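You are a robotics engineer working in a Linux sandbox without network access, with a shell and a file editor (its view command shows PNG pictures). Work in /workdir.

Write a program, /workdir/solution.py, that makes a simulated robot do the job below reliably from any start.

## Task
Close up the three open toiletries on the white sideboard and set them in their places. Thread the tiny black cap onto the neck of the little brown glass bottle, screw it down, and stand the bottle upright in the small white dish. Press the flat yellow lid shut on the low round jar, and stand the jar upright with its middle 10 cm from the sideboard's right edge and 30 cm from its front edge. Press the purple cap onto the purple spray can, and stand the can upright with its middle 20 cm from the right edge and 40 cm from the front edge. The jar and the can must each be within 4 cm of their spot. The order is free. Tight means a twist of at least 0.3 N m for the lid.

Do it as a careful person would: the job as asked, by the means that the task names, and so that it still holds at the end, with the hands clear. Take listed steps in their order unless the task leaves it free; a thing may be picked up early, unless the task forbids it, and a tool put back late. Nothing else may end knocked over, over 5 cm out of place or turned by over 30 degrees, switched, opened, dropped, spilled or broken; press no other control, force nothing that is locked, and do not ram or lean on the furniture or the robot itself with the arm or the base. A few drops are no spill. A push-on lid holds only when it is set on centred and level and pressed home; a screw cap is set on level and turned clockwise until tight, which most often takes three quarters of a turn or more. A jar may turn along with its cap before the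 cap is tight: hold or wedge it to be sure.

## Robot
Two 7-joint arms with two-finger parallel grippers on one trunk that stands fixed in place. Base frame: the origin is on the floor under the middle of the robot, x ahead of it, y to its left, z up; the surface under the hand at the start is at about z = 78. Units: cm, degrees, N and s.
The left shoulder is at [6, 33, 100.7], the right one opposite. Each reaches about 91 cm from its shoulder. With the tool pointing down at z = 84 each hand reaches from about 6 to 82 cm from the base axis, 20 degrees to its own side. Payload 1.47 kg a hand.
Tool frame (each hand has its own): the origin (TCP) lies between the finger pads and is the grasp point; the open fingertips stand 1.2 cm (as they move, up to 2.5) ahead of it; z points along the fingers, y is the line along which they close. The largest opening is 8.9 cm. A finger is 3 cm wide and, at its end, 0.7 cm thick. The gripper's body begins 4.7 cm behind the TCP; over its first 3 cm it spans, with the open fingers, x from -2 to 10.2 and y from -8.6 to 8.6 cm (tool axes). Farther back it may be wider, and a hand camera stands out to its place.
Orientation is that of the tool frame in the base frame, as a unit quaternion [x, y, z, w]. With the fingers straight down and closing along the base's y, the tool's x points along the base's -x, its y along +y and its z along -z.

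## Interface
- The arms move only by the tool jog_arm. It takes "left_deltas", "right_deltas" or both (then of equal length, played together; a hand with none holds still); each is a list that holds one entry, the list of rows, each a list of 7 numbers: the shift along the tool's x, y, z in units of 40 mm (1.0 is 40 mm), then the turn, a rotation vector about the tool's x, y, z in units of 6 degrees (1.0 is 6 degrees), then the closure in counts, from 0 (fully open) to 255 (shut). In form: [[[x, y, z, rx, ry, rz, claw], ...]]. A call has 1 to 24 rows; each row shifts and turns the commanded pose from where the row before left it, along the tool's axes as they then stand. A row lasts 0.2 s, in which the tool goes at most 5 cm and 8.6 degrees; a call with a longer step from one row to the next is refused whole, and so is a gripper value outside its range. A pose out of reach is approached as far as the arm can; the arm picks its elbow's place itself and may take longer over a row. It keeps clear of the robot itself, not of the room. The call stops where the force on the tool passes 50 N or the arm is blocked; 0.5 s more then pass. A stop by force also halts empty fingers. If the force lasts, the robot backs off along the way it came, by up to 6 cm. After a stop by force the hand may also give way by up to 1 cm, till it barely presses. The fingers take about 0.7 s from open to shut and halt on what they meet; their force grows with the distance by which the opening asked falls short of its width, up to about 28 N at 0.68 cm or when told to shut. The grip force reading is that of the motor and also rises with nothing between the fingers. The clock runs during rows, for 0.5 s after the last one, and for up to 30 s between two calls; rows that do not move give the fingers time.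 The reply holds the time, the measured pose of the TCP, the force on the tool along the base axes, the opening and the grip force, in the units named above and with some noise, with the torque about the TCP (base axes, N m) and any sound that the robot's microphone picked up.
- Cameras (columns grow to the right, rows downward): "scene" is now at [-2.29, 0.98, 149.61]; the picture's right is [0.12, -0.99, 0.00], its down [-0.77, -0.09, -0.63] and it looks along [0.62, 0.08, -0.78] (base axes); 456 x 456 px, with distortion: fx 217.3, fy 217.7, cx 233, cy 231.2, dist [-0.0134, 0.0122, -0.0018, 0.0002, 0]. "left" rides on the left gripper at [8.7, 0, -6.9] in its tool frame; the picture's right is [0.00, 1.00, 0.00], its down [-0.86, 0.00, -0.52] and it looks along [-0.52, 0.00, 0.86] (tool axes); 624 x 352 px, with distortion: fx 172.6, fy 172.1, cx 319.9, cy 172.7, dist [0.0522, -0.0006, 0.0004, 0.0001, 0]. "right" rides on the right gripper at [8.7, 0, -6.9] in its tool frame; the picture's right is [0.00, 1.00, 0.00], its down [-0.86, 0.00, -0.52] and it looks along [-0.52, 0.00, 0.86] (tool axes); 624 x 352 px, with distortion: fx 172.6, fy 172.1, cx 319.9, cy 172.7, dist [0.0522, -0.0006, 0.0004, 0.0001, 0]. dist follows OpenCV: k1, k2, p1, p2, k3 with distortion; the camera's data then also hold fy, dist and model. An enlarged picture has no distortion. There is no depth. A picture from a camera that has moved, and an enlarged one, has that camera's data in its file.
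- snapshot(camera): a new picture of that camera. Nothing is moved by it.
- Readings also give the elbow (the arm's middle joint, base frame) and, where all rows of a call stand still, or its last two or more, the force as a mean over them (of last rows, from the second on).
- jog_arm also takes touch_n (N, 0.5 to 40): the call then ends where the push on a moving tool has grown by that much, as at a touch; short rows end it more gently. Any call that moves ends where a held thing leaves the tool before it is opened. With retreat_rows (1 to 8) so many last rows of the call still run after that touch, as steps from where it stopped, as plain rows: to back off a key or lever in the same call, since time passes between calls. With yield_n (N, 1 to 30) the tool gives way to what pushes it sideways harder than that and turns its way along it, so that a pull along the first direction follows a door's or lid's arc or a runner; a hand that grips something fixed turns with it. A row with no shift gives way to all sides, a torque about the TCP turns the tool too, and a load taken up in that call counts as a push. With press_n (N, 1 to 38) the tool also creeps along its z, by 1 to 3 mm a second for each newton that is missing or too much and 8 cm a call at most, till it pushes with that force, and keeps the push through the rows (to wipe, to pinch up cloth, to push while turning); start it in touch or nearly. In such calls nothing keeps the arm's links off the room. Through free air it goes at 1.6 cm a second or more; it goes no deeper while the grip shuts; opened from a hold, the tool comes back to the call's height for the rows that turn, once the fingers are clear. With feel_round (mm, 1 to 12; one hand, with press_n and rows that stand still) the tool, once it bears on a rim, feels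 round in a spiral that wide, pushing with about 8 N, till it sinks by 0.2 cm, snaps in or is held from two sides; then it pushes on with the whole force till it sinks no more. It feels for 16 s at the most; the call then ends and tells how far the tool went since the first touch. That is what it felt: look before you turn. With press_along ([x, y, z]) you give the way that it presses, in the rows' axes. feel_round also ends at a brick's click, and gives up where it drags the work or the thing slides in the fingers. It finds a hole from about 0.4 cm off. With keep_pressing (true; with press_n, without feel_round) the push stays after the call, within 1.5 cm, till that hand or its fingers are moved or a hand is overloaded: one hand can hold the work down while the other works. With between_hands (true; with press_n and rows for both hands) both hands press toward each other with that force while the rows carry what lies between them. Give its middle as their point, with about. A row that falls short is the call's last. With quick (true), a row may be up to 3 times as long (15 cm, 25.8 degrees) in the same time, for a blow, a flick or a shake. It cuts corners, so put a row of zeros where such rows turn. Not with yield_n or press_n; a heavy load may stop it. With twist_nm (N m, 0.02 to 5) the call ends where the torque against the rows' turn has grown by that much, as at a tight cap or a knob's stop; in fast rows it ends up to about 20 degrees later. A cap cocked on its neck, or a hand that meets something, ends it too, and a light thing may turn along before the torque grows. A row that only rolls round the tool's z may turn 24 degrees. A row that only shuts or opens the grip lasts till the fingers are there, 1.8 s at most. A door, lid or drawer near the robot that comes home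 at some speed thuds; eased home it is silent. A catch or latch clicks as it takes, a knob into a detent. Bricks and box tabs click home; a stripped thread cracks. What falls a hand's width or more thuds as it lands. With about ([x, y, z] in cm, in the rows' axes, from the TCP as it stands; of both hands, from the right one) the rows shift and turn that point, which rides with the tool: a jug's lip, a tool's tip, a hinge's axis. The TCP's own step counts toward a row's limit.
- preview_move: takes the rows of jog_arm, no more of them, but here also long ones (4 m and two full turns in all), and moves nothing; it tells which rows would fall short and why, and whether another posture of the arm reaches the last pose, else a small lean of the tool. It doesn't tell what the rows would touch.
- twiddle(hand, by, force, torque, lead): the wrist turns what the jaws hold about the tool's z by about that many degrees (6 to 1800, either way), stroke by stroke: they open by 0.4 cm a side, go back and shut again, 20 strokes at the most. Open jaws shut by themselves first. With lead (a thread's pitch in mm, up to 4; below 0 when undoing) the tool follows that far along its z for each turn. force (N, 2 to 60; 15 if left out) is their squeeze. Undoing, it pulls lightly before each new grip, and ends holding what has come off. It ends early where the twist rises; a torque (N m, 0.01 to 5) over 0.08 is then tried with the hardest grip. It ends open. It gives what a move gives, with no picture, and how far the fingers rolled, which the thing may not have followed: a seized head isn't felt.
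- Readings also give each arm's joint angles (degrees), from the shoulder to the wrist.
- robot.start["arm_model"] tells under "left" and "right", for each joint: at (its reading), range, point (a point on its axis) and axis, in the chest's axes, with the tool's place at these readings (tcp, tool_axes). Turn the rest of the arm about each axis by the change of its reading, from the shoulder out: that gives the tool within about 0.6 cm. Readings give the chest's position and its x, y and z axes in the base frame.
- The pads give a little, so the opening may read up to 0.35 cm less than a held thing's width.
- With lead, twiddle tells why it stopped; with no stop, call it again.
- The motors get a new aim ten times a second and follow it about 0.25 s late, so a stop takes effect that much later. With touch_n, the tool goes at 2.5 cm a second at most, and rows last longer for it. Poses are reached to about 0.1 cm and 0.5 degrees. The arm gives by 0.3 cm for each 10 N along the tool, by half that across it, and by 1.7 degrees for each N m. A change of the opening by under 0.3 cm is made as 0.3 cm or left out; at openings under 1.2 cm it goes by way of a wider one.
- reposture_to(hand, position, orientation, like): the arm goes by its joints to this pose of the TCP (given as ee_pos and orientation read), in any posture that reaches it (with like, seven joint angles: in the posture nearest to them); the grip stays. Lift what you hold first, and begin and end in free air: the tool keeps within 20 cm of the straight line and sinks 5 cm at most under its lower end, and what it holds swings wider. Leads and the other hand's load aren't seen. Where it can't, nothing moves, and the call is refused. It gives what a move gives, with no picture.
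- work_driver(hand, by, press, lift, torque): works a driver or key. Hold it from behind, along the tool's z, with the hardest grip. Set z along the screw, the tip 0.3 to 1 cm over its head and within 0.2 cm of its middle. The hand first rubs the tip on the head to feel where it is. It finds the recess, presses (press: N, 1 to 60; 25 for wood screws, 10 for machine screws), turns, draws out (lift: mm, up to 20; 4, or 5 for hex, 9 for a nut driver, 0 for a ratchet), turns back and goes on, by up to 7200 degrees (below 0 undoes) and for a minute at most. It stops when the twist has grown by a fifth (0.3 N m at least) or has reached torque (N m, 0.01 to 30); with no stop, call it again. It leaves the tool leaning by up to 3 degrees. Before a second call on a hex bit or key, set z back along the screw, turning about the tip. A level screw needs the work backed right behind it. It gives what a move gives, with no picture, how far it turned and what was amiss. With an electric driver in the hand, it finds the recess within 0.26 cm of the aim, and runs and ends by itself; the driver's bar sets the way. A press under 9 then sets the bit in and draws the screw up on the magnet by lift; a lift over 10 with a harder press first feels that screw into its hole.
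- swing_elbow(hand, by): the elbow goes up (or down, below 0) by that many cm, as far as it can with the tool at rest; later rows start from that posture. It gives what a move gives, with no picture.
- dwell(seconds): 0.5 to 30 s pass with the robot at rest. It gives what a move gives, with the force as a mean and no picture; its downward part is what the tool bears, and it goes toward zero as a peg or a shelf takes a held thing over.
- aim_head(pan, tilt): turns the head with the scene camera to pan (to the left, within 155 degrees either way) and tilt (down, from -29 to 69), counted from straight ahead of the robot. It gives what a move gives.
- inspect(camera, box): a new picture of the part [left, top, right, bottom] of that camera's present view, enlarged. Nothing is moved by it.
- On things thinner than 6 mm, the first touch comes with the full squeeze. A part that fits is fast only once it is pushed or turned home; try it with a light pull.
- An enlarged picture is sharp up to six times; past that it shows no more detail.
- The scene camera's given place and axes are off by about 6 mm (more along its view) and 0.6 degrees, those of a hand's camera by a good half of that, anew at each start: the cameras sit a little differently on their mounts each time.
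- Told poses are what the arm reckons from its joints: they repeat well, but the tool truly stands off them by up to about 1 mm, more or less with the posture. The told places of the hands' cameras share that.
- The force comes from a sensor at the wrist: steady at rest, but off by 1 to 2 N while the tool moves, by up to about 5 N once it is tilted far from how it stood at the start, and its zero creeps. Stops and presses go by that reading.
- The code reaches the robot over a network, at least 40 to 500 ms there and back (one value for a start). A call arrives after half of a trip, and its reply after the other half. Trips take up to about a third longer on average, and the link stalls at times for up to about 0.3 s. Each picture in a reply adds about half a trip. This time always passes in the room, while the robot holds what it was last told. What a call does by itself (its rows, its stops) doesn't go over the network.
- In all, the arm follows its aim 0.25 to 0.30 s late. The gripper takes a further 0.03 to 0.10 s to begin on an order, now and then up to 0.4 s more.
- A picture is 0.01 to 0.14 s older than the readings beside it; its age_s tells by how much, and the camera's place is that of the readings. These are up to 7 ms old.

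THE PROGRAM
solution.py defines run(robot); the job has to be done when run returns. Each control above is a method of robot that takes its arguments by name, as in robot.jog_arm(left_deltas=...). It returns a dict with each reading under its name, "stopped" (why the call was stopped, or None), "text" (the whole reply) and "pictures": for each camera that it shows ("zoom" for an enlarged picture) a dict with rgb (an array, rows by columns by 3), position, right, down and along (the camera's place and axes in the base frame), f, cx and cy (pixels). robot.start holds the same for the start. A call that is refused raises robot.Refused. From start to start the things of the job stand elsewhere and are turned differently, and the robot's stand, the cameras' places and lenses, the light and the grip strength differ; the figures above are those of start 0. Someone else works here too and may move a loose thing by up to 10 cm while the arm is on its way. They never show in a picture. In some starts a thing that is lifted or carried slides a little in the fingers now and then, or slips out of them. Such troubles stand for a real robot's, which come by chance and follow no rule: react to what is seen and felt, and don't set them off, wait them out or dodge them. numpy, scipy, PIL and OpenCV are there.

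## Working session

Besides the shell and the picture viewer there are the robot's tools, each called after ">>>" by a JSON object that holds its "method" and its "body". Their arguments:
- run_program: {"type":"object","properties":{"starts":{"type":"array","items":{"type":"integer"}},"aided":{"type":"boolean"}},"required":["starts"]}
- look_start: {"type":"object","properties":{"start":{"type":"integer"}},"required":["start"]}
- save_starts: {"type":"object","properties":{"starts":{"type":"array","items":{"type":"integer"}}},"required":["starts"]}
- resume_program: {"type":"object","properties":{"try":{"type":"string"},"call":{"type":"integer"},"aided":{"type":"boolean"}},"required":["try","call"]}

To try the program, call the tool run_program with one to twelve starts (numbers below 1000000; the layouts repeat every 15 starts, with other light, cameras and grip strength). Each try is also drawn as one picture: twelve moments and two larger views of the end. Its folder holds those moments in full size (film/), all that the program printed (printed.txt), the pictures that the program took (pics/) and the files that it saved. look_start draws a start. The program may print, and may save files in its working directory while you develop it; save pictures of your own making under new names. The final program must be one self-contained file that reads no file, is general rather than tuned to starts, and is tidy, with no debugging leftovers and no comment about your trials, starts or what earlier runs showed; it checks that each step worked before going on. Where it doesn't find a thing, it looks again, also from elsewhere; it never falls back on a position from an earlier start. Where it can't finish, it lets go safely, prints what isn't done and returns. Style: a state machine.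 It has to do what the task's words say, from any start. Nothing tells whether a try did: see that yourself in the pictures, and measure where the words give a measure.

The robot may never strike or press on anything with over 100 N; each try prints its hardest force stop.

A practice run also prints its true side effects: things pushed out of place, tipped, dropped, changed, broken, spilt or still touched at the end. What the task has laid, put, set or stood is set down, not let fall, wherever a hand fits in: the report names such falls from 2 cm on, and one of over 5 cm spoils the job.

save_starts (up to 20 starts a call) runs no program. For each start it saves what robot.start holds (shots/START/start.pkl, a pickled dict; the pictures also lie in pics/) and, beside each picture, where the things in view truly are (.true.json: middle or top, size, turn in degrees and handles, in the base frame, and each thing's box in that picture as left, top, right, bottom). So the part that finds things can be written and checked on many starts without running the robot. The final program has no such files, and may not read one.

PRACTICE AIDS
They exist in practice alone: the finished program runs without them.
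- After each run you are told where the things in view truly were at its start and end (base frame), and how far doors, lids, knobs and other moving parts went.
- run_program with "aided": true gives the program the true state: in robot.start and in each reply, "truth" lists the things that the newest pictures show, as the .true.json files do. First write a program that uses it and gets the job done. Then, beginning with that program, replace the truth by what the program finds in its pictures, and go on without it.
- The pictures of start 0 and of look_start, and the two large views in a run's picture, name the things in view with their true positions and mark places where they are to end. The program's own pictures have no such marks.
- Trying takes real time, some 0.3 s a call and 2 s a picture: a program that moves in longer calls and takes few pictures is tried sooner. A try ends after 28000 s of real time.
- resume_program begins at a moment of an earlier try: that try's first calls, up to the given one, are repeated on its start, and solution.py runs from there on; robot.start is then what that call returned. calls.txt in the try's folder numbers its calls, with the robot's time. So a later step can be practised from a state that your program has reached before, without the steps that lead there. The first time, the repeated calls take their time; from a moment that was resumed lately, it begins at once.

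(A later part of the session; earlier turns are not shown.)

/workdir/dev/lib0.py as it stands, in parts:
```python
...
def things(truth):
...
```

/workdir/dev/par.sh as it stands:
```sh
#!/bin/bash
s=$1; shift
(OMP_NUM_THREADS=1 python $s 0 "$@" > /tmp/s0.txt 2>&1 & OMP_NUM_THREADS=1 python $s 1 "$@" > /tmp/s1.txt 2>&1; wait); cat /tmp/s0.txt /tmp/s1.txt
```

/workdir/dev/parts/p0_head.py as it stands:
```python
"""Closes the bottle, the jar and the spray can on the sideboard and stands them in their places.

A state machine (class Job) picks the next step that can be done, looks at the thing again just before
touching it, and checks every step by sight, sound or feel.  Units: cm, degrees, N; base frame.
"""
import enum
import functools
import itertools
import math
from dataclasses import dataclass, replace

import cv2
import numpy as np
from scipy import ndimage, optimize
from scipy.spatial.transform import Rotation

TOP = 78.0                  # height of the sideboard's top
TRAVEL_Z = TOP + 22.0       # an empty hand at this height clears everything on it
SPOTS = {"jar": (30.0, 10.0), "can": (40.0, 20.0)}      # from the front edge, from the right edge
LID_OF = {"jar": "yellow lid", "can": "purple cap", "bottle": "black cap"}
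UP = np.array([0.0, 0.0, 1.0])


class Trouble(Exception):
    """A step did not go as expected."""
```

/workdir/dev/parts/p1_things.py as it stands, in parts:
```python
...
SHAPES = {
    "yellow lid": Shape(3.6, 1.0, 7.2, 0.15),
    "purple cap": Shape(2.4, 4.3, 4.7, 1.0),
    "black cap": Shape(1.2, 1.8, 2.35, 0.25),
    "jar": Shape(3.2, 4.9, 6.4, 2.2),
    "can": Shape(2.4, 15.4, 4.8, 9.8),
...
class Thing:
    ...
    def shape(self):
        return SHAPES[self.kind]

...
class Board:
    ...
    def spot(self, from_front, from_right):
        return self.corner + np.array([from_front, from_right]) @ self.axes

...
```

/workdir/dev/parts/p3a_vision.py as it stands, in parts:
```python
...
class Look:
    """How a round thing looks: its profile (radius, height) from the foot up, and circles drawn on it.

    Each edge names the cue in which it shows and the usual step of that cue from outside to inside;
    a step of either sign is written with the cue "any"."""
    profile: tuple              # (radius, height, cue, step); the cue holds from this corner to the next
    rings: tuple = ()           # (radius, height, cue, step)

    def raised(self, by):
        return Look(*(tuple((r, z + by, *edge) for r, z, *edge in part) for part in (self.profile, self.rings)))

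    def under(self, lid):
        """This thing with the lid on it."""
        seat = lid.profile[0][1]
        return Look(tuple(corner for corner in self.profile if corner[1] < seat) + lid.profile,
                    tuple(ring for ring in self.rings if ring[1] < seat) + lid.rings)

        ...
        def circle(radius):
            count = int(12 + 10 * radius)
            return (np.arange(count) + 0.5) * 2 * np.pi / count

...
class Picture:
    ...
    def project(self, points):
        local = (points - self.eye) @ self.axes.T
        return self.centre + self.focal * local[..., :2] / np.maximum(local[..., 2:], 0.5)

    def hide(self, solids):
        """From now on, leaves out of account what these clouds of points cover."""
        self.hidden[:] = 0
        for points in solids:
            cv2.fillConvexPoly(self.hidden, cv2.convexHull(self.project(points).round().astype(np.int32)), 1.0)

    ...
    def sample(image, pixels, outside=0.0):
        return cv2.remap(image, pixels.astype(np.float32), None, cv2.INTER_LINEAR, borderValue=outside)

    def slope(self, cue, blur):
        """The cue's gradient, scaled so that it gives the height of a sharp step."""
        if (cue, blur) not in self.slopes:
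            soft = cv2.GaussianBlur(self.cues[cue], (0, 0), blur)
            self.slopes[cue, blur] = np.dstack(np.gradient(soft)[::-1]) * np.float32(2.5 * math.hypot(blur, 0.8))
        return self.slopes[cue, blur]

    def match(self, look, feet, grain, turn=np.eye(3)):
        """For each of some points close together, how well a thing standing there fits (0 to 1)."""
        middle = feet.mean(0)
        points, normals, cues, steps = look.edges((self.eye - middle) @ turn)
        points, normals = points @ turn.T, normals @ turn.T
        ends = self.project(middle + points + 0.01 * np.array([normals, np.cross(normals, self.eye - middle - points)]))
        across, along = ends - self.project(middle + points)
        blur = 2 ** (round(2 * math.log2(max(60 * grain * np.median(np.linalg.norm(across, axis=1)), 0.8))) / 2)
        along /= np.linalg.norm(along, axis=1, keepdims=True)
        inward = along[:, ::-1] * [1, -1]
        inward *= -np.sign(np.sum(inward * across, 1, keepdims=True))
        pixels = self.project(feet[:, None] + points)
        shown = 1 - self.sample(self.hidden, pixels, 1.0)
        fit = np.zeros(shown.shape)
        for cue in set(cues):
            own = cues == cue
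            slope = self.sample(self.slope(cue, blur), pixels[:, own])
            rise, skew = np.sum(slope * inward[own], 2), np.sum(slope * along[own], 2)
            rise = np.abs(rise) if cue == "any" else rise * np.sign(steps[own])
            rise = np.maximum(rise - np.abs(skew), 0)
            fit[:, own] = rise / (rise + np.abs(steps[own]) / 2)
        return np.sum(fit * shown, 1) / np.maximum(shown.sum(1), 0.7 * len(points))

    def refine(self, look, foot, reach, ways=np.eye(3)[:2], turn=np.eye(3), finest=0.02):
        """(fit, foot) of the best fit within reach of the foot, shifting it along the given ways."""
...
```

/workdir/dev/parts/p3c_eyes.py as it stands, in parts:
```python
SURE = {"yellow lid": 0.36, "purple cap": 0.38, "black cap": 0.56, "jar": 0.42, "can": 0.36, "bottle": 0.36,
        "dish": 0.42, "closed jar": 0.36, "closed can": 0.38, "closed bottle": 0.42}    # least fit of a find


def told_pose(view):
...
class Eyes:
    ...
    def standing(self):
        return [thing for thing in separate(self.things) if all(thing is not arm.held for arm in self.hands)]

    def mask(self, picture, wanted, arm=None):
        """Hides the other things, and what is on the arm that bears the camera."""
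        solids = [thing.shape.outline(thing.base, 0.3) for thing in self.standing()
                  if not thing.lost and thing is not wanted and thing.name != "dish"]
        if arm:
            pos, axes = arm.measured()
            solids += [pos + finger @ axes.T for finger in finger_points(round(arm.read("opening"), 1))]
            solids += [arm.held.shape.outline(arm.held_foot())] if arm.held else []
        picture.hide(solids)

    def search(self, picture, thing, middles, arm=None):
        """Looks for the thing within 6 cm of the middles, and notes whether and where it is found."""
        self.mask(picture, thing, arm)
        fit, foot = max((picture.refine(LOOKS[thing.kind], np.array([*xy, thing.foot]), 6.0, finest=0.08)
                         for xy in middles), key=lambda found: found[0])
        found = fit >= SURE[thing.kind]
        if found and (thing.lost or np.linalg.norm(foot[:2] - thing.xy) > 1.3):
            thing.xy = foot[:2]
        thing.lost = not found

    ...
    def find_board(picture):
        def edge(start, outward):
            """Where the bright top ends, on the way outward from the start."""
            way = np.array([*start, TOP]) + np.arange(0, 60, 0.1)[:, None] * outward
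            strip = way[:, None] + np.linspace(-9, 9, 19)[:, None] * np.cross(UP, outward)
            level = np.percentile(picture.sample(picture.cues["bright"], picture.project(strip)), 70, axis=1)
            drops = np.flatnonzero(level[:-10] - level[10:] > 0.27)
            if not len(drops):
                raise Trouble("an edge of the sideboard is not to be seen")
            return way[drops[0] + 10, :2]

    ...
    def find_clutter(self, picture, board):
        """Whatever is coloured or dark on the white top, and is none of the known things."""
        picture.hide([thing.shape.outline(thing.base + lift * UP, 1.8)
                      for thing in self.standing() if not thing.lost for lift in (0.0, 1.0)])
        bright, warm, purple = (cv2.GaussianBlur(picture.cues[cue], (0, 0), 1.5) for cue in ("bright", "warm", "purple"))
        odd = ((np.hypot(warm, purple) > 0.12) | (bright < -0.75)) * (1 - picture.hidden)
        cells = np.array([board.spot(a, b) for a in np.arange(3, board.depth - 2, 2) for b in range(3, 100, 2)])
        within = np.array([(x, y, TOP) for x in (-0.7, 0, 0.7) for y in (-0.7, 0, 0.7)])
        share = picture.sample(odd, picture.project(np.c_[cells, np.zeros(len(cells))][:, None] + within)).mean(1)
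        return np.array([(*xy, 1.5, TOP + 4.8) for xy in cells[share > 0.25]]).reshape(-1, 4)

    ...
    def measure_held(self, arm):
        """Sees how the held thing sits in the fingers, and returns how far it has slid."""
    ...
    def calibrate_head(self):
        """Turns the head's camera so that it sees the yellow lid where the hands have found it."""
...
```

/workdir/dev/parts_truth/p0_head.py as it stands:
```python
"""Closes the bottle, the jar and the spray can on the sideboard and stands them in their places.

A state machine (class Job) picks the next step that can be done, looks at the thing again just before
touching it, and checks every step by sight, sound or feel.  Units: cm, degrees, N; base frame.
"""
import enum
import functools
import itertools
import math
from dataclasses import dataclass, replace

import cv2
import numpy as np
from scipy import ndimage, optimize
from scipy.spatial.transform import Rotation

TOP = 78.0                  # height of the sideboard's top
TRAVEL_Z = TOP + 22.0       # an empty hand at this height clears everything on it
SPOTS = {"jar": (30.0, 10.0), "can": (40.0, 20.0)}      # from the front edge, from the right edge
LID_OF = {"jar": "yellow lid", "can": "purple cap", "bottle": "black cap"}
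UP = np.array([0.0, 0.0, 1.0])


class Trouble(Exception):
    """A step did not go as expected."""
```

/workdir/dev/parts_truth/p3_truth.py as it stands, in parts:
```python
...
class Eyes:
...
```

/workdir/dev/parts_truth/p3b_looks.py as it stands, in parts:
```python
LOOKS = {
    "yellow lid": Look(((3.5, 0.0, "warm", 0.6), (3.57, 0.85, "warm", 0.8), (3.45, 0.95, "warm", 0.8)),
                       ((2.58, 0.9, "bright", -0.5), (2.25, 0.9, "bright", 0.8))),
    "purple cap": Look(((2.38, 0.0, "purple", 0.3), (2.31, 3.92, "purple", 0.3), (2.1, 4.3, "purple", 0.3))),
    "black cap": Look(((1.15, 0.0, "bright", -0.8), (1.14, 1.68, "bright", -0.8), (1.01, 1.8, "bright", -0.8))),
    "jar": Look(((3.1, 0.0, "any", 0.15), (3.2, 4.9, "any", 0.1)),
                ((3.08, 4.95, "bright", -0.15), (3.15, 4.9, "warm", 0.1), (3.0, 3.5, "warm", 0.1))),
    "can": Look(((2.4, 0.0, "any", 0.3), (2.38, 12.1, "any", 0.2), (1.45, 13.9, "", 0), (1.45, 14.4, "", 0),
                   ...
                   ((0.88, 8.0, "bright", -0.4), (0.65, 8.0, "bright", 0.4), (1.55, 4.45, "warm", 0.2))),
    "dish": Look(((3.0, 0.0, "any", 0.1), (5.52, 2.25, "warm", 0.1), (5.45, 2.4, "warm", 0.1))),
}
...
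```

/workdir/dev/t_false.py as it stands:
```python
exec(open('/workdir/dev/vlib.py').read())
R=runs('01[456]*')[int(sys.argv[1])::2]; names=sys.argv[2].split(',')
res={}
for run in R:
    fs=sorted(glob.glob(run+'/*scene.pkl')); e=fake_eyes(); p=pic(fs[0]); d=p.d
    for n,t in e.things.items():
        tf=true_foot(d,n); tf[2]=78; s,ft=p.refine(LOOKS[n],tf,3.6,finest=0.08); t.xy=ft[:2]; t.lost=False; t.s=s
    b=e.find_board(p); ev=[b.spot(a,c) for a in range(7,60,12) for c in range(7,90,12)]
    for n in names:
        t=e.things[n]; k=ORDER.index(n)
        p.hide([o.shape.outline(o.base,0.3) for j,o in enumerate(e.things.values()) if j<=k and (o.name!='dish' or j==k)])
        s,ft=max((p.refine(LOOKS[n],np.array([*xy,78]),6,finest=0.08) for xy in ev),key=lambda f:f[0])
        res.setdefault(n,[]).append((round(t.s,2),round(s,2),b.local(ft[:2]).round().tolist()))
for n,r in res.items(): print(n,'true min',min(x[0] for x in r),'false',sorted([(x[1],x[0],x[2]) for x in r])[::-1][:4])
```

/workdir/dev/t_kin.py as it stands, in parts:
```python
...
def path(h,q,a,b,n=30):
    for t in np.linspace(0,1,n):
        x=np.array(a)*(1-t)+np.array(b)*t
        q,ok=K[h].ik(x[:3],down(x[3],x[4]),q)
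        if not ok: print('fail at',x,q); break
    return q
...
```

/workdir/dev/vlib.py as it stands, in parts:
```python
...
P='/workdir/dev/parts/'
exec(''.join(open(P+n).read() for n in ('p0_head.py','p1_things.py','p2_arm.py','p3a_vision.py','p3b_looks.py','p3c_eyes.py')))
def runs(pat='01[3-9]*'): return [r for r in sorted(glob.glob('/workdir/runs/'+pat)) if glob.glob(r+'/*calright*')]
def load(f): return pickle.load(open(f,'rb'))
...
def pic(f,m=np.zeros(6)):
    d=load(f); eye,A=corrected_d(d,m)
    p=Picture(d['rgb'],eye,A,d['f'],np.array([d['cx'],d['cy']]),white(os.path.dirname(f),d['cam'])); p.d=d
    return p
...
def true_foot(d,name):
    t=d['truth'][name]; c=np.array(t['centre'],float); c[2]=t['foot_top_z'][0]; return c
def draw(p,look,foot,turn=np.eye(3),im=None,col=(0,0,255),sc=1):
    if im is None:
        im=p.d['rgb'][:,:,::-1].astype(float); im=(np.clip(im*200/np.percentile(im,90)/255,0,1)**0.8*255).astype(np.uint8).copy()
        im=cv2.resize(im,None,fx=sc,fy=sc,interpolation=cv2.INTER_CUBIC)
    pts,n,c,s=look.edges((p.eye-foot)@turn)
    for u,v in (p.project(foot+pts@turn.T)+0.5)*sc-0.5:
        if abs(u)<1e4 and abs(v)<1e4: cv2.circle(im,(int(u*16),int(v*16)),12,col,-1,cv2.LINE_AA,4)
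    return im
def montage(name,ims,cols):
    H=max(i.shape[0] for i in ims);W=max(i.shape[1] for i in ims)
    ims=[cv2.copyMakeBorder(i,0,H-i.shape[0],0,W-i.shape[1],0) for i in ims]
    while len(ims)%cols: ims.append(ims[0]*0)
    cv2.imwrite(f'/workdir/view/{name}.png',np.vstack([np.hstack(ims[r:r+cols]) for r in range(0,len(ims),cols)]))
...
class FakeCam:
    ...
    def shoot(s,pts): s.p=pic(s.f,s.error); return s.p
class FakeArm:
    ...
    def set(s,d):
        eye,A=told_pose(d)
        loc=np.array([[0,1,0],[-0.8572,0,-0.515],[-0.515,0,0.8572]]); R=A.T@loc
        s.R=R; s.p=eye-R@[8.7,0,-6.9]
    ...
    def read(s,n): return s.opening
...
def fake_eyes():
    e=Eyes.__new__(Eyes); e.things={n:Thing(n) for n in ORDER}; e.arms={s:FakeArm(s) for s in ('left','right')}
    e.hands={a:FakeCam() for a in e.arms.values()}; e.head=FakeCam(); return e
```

View /workdir/view/a.png

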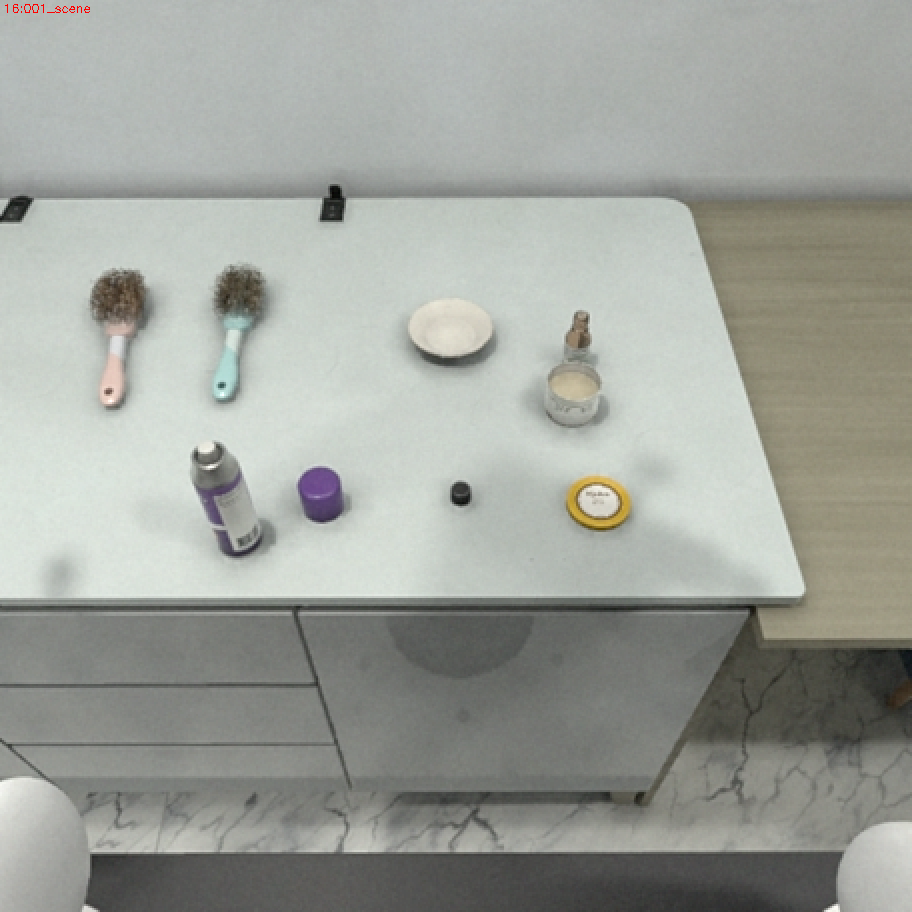

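```bash
cd /workdir/dev/parts; python - <<'E'
v=open('p3a_vision.py').read()
v=v.replace('''    def hide(self, solids):
        """From now on, leaves out of account what these clouds of points cover."""
        self.hidden[:] = 0
''','''    def soft(self, cue, blur):
        return cv2.GaussianBlur(self.cues[cue], (0, 0), blur)

    def hide(self, solids, darker_than=-np.inf):
        """From now on, leaves out of account what these clouds of points cover, and what is too dark."""
        self.hidden[:] = self.soft("bright", 2.5) < darker_than
''')
v=v.replace('''            soft = cv2.GaussianBlur(self.cues[cue], (0, 0), blur)
            self.slopes[cue, blur] = np.dstack(np.gradient(soft)[::-1]) * np.float32(2.5 * math.hypot(blur, 0.8))
''','''            gradient = np.dstack(np.gradient(self.soft(cue, blur))[::-1])
            self.slopes[cue, blur] = gradient * np.float32(2.5 * math.hypot(blur, 0.8))
''')
open('p3a_vision.py','w').write(v)
e=open('p3c_eyes.py').read()
e=e.replace('''    def mask(self, picture, wanted, arm=None):
        """Hides the other things, and what is on the arm that bears the camera."""''','''    def in_the_way(self, wanted, arm=None):
        """Outlines of the other things, and of what is on the arm that bears the camera."""''')
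e=e.replace("        picture.hide(solids)\n","        return solids\n")
e=e.replace('''        self.mask(picture, thing, arm)
        fit, foot = max(''','''        picture.hide(self.in_the_way(thing, arm), -0.45 if thing.kind in PALE else -np.inf)
        fit, foot = max(''')
e=e.replace("        self.mask(picture, thing, arm)\n","        picture.hide(self.in_the_way(thing, arm))\n")
e=e.replace('''# least fit of a find
''','''# least fit of a find
PALE = ("jar", "dish")
''')
e=e.replace('''            level = np.percentile(picture.sample(picture.cues["bright"], picture.project(strip)), 70, axis=1)
            drops = np.flatnonzero(level[:-10] - level[10:] > 0.27)
''','''            level = np.percentile(picture.sample(picture.cues["bright"], picture.project(strip), -1.0), 75, axis=1)
            beyond = np.lib.stride_tricks.sliding_window_view(level[10:], 90).max(1)
            drops = np.flatnonzero(level[:len(beyond)] - beyond > 0.25)
''').replace('''Where the bright top ends, on the way outward from the start.''','''Where the bright top ends for good, on the way outward from the start.''').replace("np.arange(0, 60, 0.1)","np.arange(0, 70, 0.1)")
e=e.replace('''(cv2.GaussianBlur(picture.cues[cue], (0, 0), 1.5) for cue''','''(picture.soft(cue, 1.5) for cue''')
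open('p3c_eyes.py','w').write(e)
E
cd ..; sed -i "s/if j<=k and (o.name!='dish' or j==k)\])/if j<=k and (o.name!='dish' or j==k)], -0.45 if n in PALE else -9)/; s/res.setdefault(n,\[\]).append((round(t.s,2)/p.hide(e.in_the_way(t), -0.45 if n in PALE else -9); t.s=p.refine(LOOKS[n],t.base,6,finest=0.08)[0]; res.setdefault(n,[]).append((round(t.s,2)/" t_false.py; ./par.sh t_false.py "can,bottle,jar,dish"
cat > t_edge.py <<'E'
exec(open('/workdir/dev/vlib.py').read())
out=[];fits={}
for run in runs('01[456]*'):
    fs=sorted(glob.glob(run+'/*scene.pkl')); e=fake_eyes(); e.head.f=fs[0]; d=load(fs[0])
    tf=true_foot(d,'yellow lid'); e.things['yellow lid'].xy=tf[:2]; e.calibrate_head()
    for f in fs[:1]+fs[1:][-1:]:
        p=pic(f,e.head.error); b=e.find_board(p)
        out.append(np.r_[b.spot(30,10)-tf[:2]-[30-11.2,-10],b.spot(40,20)-tf[:2]-[40-11.2,0]])
        if f!=fs[0]:
            for n in ('jar','can','bottle','dish'):
                t=e.things[n]; t.closed=n!='dish'; t.lost=False; ft=true_foot(p.d,n); t.xy=ft[:2]; t.foot=78.8 if n=='bottle' else 78
            for t in e.standing():
                p.hide(e.in_the_way(t), -0.45 if t.kind in PALE else -9); fits.setdefault(t.kind,[]).append(round(p.refine(LOOKS[t.kind],t.base,6,finest=0.08)[0],2))
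out=np.array(out); print(out.mean(0).round(2),out.min(0).round(2),out.max(0).round(2))
for k,v in fits.items(): print(k,sorted(v)[:8])
E
python t_edge.py
```

```text
can true min 0.48 false [(0.23, 0.54, [36.0, 60.0]), (0.23, 0.54, [29.0, 59.0]), (0.23, 0.53, [46.0, 50.0]), (0.23, 0.49, [44.0, 48.0])]
bottle true min 0.49 false [(0.31, 0.56, [41.0, 76.0]), (0.29, 0.53, [42.0, 78.0]), (0.29, 0.49, [42.0, 77.0]), (0.28, 0.52, [42.0, 78.0])]
jar true min 0.56 false [(0.68, 0.61, [43.0, 78.0]), (0.67, 0.65, [43.0, 79.0]), (0.67, 0.56, [43.0, 79.0]), (0.66, 0.63, [43.0, 78.0])]
dish true min 0.53 false [(0.37, 0.53, [44.0, 83.0]), (0.36, 0.54, [44.0, 82.0]), (0.35, 0.56, [45.0, 78.0]), (0.34, 0.62, [44.0, 81.0])]
can true min 0.47 false [(0.24, 0.49, [33.0, 59.0]), (0.24, 0.47, [35.0, 59.0]), (0.23, 0.56, [46.0, 50.0]), (0.22, 0.62, [24.0, 43.0])]
bottle true min 0.49 false [(0.28, 0.57, [42.0, 78.0]), (0.28, 0.54, [43.0, 63.0]), (0.28, 0.5, [43.0, 77.0]), (0.27, 0.56, [42.0, 78.0])]
jar true min 0.59 false [(0.67, 0.6, [42.0, 78.0]), (0.65, 0.64, [44.0, 81.0]), (0.64, 0.64, [44.0, 80.0]), (0.64, 0.63, [44.0, 78.0])]
dish true min 0.52 false [(0.4, 0.57, [44.0, 81.0]), (0.38, 0.6, [44.0, 81.0]), (0.38, 0.59, [45.0, 79.0]), (0.37, 0.52, [46.0, 80.0])]
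[-0.24  0.03 -0.25  0.05] [-0.44 -0.3  -0.5  -0.28] [-0.02  0.25 -0.1   0.33]
closed can [0.48, 0.48, 0.49, 0.5, 0.51, 0.51, 0.51, 0.51]
closed bottle [0.54, 0.55, 0.56, 0.57, 0.57, 0.57, 0.59, 0.59]
closed jar [0.48, 0.48, 0.5, 0.53, 0.54, 0.54, 0.55, 0.55]
dish [0.47, 0.49, 0.5, 0.53, 0.54, 0.54, 0.55, 0.55]
```

```bash
cd /workdir/dev; cat > t_pale.py <<'E'
exec(open('/workdir/dev/vlib.py').read())
M=pickle.load(open('mounts.pkl','rb')); out={}
def disc(c,r): return c+np.array([(x,y,0) for x in np.linspace(-r,r,9) for y in np.linspace(-r,r,9) if x*x+y*y<=r*r])
for run in runs('01[456]*'):
    fs=sorted(glob.glob(run+'/*scene.pkl')); p=pic(fs[0]); b=Eyes.find_board(p)
    def stat(p,c):
        v=p.sample(p.cues['bright'],p.project(disc(c,2.0))[None])[0]; return np.median(v),np.percentile(v,75)-np.percentile(v,25)
    for n,h in (('jar',4.5),('dish',1.5)):
        s,ft=p.refine(LOOKS[n],true_foot(p.d,n),3.6,finest=0.08); out.setdefault(n,[]).append(stat(p,ft+h*UP))
        for y in (62,78):
            s,ft=p.refine(LOOKS[n],np.r_[b.spot(43,y),78],6,finest=0.08)
            if s>0.4: out.setdefault(n+' false',[]).append(stat(p,ft+h*UP))
    for f in glob.glob(run+'/*_jar.pkl'):
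        d=load(f); q=pic(f,M.get((run,d['cam']),np.zeros(6))); ft=true_foot(d,'jar'); out.setdefault('jar hand',[]).append(stat(q,ft+4.5*UP))
for k,v in out.items(): v=np.array(v); print(k,len(v),'level',np.percentile(v[:,0],[0,10,50,90,100]).round(2),'iqr',np.percentile(v[:,1],[0,10,50,90,100]).round(2))
E
python t_pale.py
```

```text
jar 26 level [-0.17 -0.14 -0.06  0.03  0.04] iqr [0.04 0.06 0.08 0.1  0.12]
jar false 51 level [-1.   -0.96 -0.91 -0.85 -0.83] iqr [0.14 0.15 0.22 0.3  0.34]
dish 26 level [0.12 0.15 0.24 0.26 0.27] iqr [0.01 0.02 0.03 0.04 0.04]
jar hand 26 level [-0.36 -0.26 -0.19 -0.11 -0.06] iqr [0.06 0.07 0.08 0.11 0.12]
dish false 6 level [-0.87 -0.86 -0.82 -0.8  -0.79] iqr [0.26 0.26 0.27 0.43 0.5 ]
```

```bash
cd /workdir/dev/parts; python - <<'E'
v=open('p3a_vision.py').read()
v=v.replace('''    def hide(self, solids, darker_than=-np.inf):
        """From now on, leaves out of account what these clouds of points cover, and what is too dark."""
        self.hidden[:] = self.soft("bright", 2.5) < darker_than
''','''    def hide(self, solids):
        """From now on, leaves out of account what these clouds of points cover."""
        self.hidden[:] = 0
''')
v=v.replace('''    rings: tuple = ()           # (radius, height, cue, step)
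''','''    rings: tuple = ()           # (radius, height, cue, step)
    pale: bool = False          # it is never dark inside
''')
v=v.replace('''        return np.sum(fit * shown, 1)''','''        if look.pale:
            inside = self.project(feet[:, None] + (points + points.mean(0)) / 2)
            dark = (self.sample(self.cues["bright"], inside) < -0.6) * (1 - self.sample(self.hidden, inside))
            fit[dark.mean(1) > 0.45] = 0
        return np.sum(fit * shown, 1)''')
open('p3a_vision.py','w').write(v)
l=open('p3b_looks.py').read()
l=l.replace('''(3.0, 3.5, "warm", 0.1))),''','''(3.0, 3.5, "warm", 0.1)), pale=True),''').replace('''(5.45, 2.4, "warm", 0.1))),''','''(5.45, 2.4, "warm", 0.1)), pale=True),''')
open('p3b_looks.py','w').write(l)
e=open('p3c_eyes.py').read()
e=e.replace('PALE = ("jar", "dish")\n','').replace(", -0.45 if thing.kind in PALE else -np.inf","")
open('p3c_eyes.py','w').write(e)
E
cd ..; sed -i "s/, -0.45 if n in PALE else -9//g; s/, -0.45 if t.kind in PALE else -9//" t_false.py t_edge.py; ./par.sh t_false.py "jar,dish"
cat > t_sight.py <<'E'
exec(open('/workdir/dev/vlib.py').read())
M=pickle.load(open('mounts.pkl','rb')); res={}; rng=np.random.default_rng(0)
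KIND={k.replace(' ',''):k for k in SHAPES}
for run in runs('01[456]*')[int(sys.argv[1])::2]:
    e=fake_eyes()
    for s,a in e.arms.items(): e.hands[a].error=M[run,s]
    closed=set()
    for f in sorted(glob.glob(run+'/*.pkl')):
        parts=os.path.basename(f)[:-4].split('_')
        if len(parts)<3 or parts[1].startswith('cal'): continue
        tag,kind=parts[1],KIND[parts[2]]; name=kind.replace('closed ',''); d=load(f); arm=e.arms[d['cam']]; arm.set(d); e.hands[arm].f=f
        if kind!=name: closed.add(name)
        for n,t in e.things.items():
            ft=true_foot(d,n); t.xy=ft[:2]; t.foot=ft[2] if ft[2]>78.5 else 78.0; t.lost=False; t.closed=n in closed
        t=e.things[name]; tf=true_foot(d,name)
        for a in e.arms.values(): a.held=None
        if tag.startswith('held'):
            arm.held=t; arm.opening=t.shape.width; guess=tf+[0,0,0]+UP*rng.uniform(0,2.5 if name in LID_OF else 0.4)+np.cross(arm.R[:,1],UP)*rng.uniform(-.3,.3)
            arm.held_at=arm.R.T@(guess-arm.p); fit,dl=e.measure_held(arm); err=arm.R.T@(guess+arm.R@dl-tf)
            res.setdefault(('held',kind),[]).append((fit,*err,f))
        else:
            arm.opening=min(8.87,t.shape.width+2.4)
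            if tag=='under':
                lid=e.things[LID_OF[name]]; arm.held=lid; arm.held_at=arm.R.T@(true_foot(d,lid.name)-arm.p); arm.opening=lid.shape.width
            reach={'high':3,'under':1.5}.get(tag,0.8); t.xy=t.xy+rng.uniform(-.7,.7,2)*reach
            p=e.hands[arm].shoot(0); p.hide(e.in_the_way(t,arm)); fit,ft=p.refine(LOOKS[kind],t.base,reach)
            res.setdefault((tag,kind),[]).append((fit,*(arm.R.T@np.r_[ft[:2]-tf[:2],0]),f))
pickle.dump(res,open(f'/tmp/r{sys.argv[1]}.pkl','wb'))
E
cat > t_show.py <<'E'
import pickle,numpy as np
res={}
for i in (0,1):
    for k,v in pickle.load(open(f'/tmp/r{i}.pkl','rb')).items(): res.setdefault(k,[]).extend(v)
for k in sorted(res):
    v=res[k]; a=np.array([x[:4] for x in v]); n=np.linalg.norm(a[:,1:],axis=1); w=np.argmax(n)
    print(f'{k[0]:8s}{k[1]:14s} n={len(a):3d} fit min {a[:,0].min():.2f} med {np.median(a[:,0]):.2f} | mean',a[:,1:].mean(0).round(2),'sd',a[:,1:].std(0).round(2),f'max {n.max():.2f}',v[w][4][14:32].split('/')[0]+'/'+v[w][4].split('/')[-1][:3] if n.max()>0.3 else '')
E
./par.sh t_sight.py; python t_show.py
```

```text
jar true min 0.56 false [(0.38, 0.65, [41.0, 63.0]), (0.34, 0.6, [38.0, 76.0]), (0.33, 0.61, [39.0, 77.0]), (0.32, 0.62, [38.0, 76.0])]
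dish true min 0.53 false [(0.42, 0.53, [44.0, 83.0]), (0.4, 0.54, [43.0, 83.0]), (0.37, 0.69, [43.0, 83.0]), (0.32, 0.62, [43.0, 81.0])]
jar true min 0.6 false [(0.33, 0.6, [39.0, 77.0]), (0.33, 0.6, [38.0, 76.0]), (0.3, 0.64, [38.0, 78.0]), (0.29, 0.64, [39.0, 79.0])]
dish true min 0.53 false [(0.44, 0.57, [44.0, 83.0]), (0.38, 0.57, [43.0, 82.0]), (0.38, 0.53, [42.0, 82.0]), (0.34, 0.58, [43.0, 82.0])]
closed  closed can     n= 26 fit min 0.36 med 0.41 | mean [ 0.04 -0.01  0.  ] sd [0.09 0.08 0.  ] max 0.21 
closed  closed jar     n= 26 fit min 0.49 med 0.60 | mean [-0.04  0.01  0.  ] sd [0.07 0.06 0.  ] max 0.27 
held    black cap      n= 98 fit min 0.46 med 0.56 | mean [-0.   -0.   -0.18] sd [0.08 0.05 0.07] max 0.40 015_start12/042
held    bottle         n= 50 fit min 0.30 med 0.41 | mean [-0.15  0.03 -0.13] sd [0.23 0.07 0.23] max 1.27 015_start23/042
held    can            n=  5 fit min 0.32 med 0.33 | mean [-0.2   0.04  0.23] sd [0.14 0.02 0.16] max 0.52 015_start0/030
held    closed bottle  n= 44 fit min 0.35 med 0.42 | mean [-0.14  0.01 -0.08] sd [0.13 0.1  0.12] max 0.59 015_start0/063
held    closed can     n= 46 fit min 0.23 med 0.31 | mean [-0.13  0.02 -0.18] sd [0.26 0.07 0.89] max 3.24 016_start326/024
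held    closed jar     n= 46 fit min 0.50 med 0.57 | mean [ 0.01  0.   -0.16] sd [0.06 0.06 0.07] max 0.41 015_start12/031
held    purple cap     n= 98 fit min 0.25 med 0.36 | mean [-0.2   0.02  0.05] sd [0.14 0.1  0.09] max 1.07 014_start5/016
held    yellow lid     n= 98 fit min 0.56 med 0.60 | mean [-0.01 -0.   -0.07] sd [0.06 0.05 0.06] max 0.31 015_start12/024
high    black cap      n= 26 fit min 0.55 med 0.60 | mean [ 0.06 -0.01 -0.  ] sd [0.05 0.05 0.  ] max 0.22 
high    bottle         n= 28 fit min 0.47 med 0.58 | mean [ 0.03 -0.   -0.01] sd [0.1  0.08 0.05] max 0.35 015_start16/040
high    can            n=  3 fit min 0.35 med 0.37 | mean [ 0.06  0.01 -0.  ] sd [0.12 0.01 0.  ] max 0.15 
high    closed bottle  n= 26 fit min 0.41 med 0.55 | mean [-0.07 -0.02 -0.06] sd [0.08 0.11 0.09] max 0.34 016_start326/055
high    closed can     n= 26 fit min 0.37 med 0.42 | mean [ 0.04 -0.    0.01] sd [0.06 0.07 0.03] max 0.20 
high    closed jar     n= 26 fit min 0.57 med 0.62 | mean [ 0.03 -0.01 -0.  ] sd [0.07 0.07 0.  ] max 0.19 
high    purple cap     n= 26 fit min 0.45 med 0.49 | mean [ 0.03 -0.02 -0.  ] sd [0.07 0.1  0.  ] max 0.21 
high    yellow lid     n= 26 fit min 0.59 med 0.64 | mean [ 0.05 -0.01 -0.  ] sd [0.07 0.05 0.  ] max 0.21 
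hold    bottle         n= 26 fit min 0.50 med 0.54 | mean [-0.03 -0.03 -0.15] sd [0.02 0.11 0.09] max 0.45 015_start12/044
low     black cap      n= 26 fit min 0.52 med 0.60 | mean [-0.05  0.01  0.  ] sd [0.07 0.04 0.  ] max 0.26 
low     bottle         n= 28 fit min 0.47 med 0.58 | mean [-0.06  0.02 -0.02] sd [0.09 0.07 0.06] max 0.37 015_start16/041
low     can            n=  3 fit min 0.28 med 0.28 | mean [ 0.01  0.01 -0.  ] sd [0.14 0.04 0.  ] max 0.20 
low     closed bottle  n= 26 fit min 0.41 med 0.48 | mean [-0.07 -0.   -0.06] sd [0.08 0.1  0.08] max 0.30 015_start12/050
low     closed can     n= 26 fit min 0.37 med 0.43 | mean [-0.05  0.02 -0.03] sd [0.07 0.06 0.03] max 0.19 
low     closed jar     n= 26 fit min 0.48 med 0.60 | mean [-0.05  0.01 -0.  ] sd [0.08 0.06 0.01] max 0.29 
low     purple cap     n= 26 fit min 0.43 med 0.51 | mean [-0.04 -0.    0.  ] sd [0.08 0.09 0.  ] max 0.24 
low     yellow lid     n= 26 fit min 0.50 med 0.60 | mean [-0.01  0.01  0.  ] sd [0.07 0.04 0.  ] max 0.23 
releasedclosed bottle  n= 26 fit min 0.36 med 0.42 | mean [-0.03 -0.02 -0.15] sd [0.02 0.11 0.11] max 0.40 015_start18/054
screwed closed bottle  n= 26 fit min 0.25 med 0.30 | mean [-0.13  0.01  0.  ] sd [0.07 0.08 0.  ] max 0.29 
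set     bottle         n= 28 fit min 0.52 med 0.58 | mean [-0.06  0.01 -0.02] sd [0.08 0.08 0.05] max 0.34 015_start16/044
set     can            n=  3 fit min 0.28 med 0.29 | mean [ 0.05 -0.   -0.  ] sd [0.14 0.03 0.  ] max 0.18 
set     closed bottle  n= 24 fit min 0.35 med 0.43 | mean [-0.09  0.01 -0.07] sd [0.09 0.09 0.07] max 0.41 015_start16/059
set     closed can     n= 26 fit min 0.35 med 0.38 | mean [-0.08  0.   -0.03] sd [0.09 0.06 0.03] max 0.41 015_start12/020
set     closed jar     n= 26 fit min 0.46 med 0.61 | mean [-0.03  0.01 -0.  ] sd [0.06 0.05 0.  ] max 0.26 
under   bottle         n= 26 fit min 0.25 med 0.35 | mean [-0.2  0.   0. ] sd [0.54 0.07 0.  ] max 2.13 016_start760/051
under   can            n= 26 fit min 0.30 med 0.39 | mean [ 0.01 -0.01  0.  ] sd [0.09 0.08 0.  ] max 0.23 
under   jar            n= 26 fit min 0.47 med 0.61 | mean [0.05 0.04 0.  ] sd [0.07 0.04 0.  ] max 0.18 
```

```bash
cd /workdir/dev; cat > t_v.py <<'E'
exec(open('/workdir/dev/vlib.py').read())
M=pickle.load(open('mounts.pkl','rb')); ims=[]
KIND={k.replace(' ',''):k for k in SHAPES}
for f in sys.argv[1:]:
    f=glob.glob('/workdir/runs/'+f+'*.pkl')[0]; run=os.path.dirname(f); d=load(f); p=pic(f,M[run,d['cam']]); kind=KIND[f[:-4].split('_')[-1]]
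    tf=true_foot(d,kind.replace('closed ','')); L=LOOKS[kind]
    ims.append(cv2.resize(draw(p,L,tf,sc=1),None,fx=0.8,fy=0.8,interpolation=cv2.INTER_AREA))
    if 'purple' in f or 'can' in f: ims.append(cv2.resize(cv2.cvtColor(np.clip(p.soft('purple',1.5)*400+80,0,255).astype(np.uint8),cv2.COLOR_GRAY2BGR),None,fx=0.8,fy=0.8))
montage('a',ims,3)
E
python t_v.py 016_start760/051 016_start104/051 015_start12/045 014_start5/016 016_start326/024 016_start104/020
```

```text
(no output)
```

View /workdir/view/a.png

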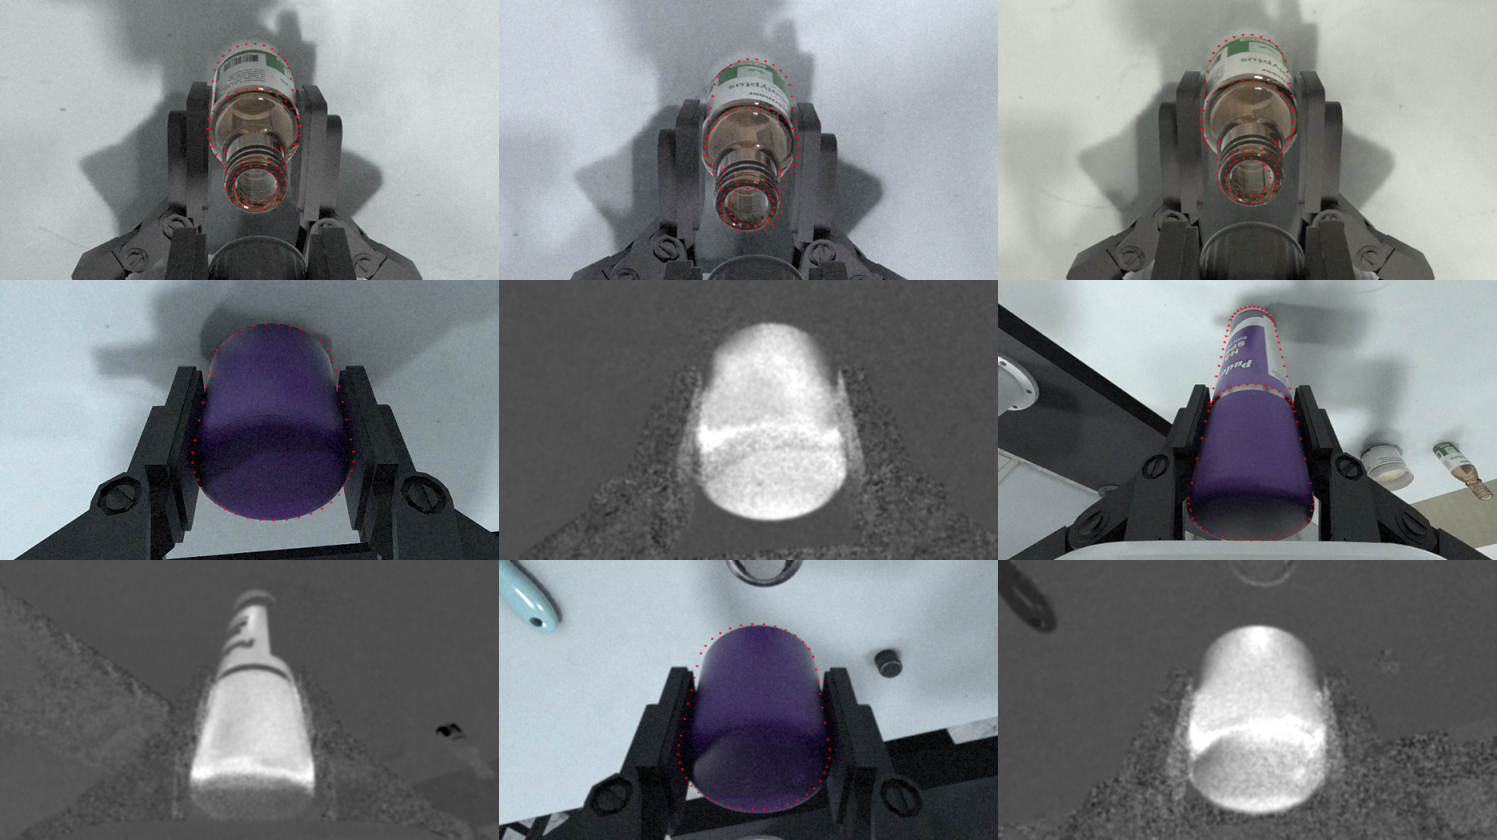

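```bash
cd /workdir/dev; cat > t_mouth.py <<'E'
exec(open('/workdir/dev/vlib.py').read())
M=pickle.load(open('mounts.pkl','rb')); acc={c:[] for c in ('bright','warm')}; ims=[]
for run in runs('01[456]*'):
    f=glob.glob(run+'/*under_bottle.pkl')[0]; p=pic(f,M[run,'right']); tf=true_foot(p.d,'bottle'); top=np.r_[tf[:2],86.0]
    u=(p.eye-top)*[1,1,0]; u/=np.linalg.norm(u); v=np.cross(UP,u)
    g=np.arange(-2,2,0.0125); uv=p.project(top+(-g[:,None,None])*u+g[None,:,None]*v)
    for c in acc: acc[c].append(p.sample(p.cues[c],uv))
    if len(ims)<8: 
        im=cv2.remap(p.d['rgb'][:,:,::-1],uv.astype(np.float32),None,cv2.INTER_LINEAR); ims.append((np.clip(im/np.percentile(im,97),0,1)**0.8*255).astype(np.uint8))
def show(a,lo,hi):
    im=cv2.cvtColor(np.clip((a-lo)/(hi-lo)*255,0,255).astype(np.uint8),cv2.COLOR_GRAY2BGR)
    for r in (0.65,0.95): 
        for a in np.arange(0,6.28,0.3): cv2.circle(im,(int(160+r*80*np.cos(a)),int(160+r*80*np.sin(a))),1,(0,0,255),-1)
    return im
ims+=[show(np.mean(acc['bright'],0),-1.6,-0.2),show(np.std(acc['bright'],0),0,0.5),show(np.mean(acc['warm'],0),-0.1,0.5),show(np.std(acc['warm'],0),0,0.2)]
montage('a',ims,4)
E
python t_mouth.py
```

```text
(no output)
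```

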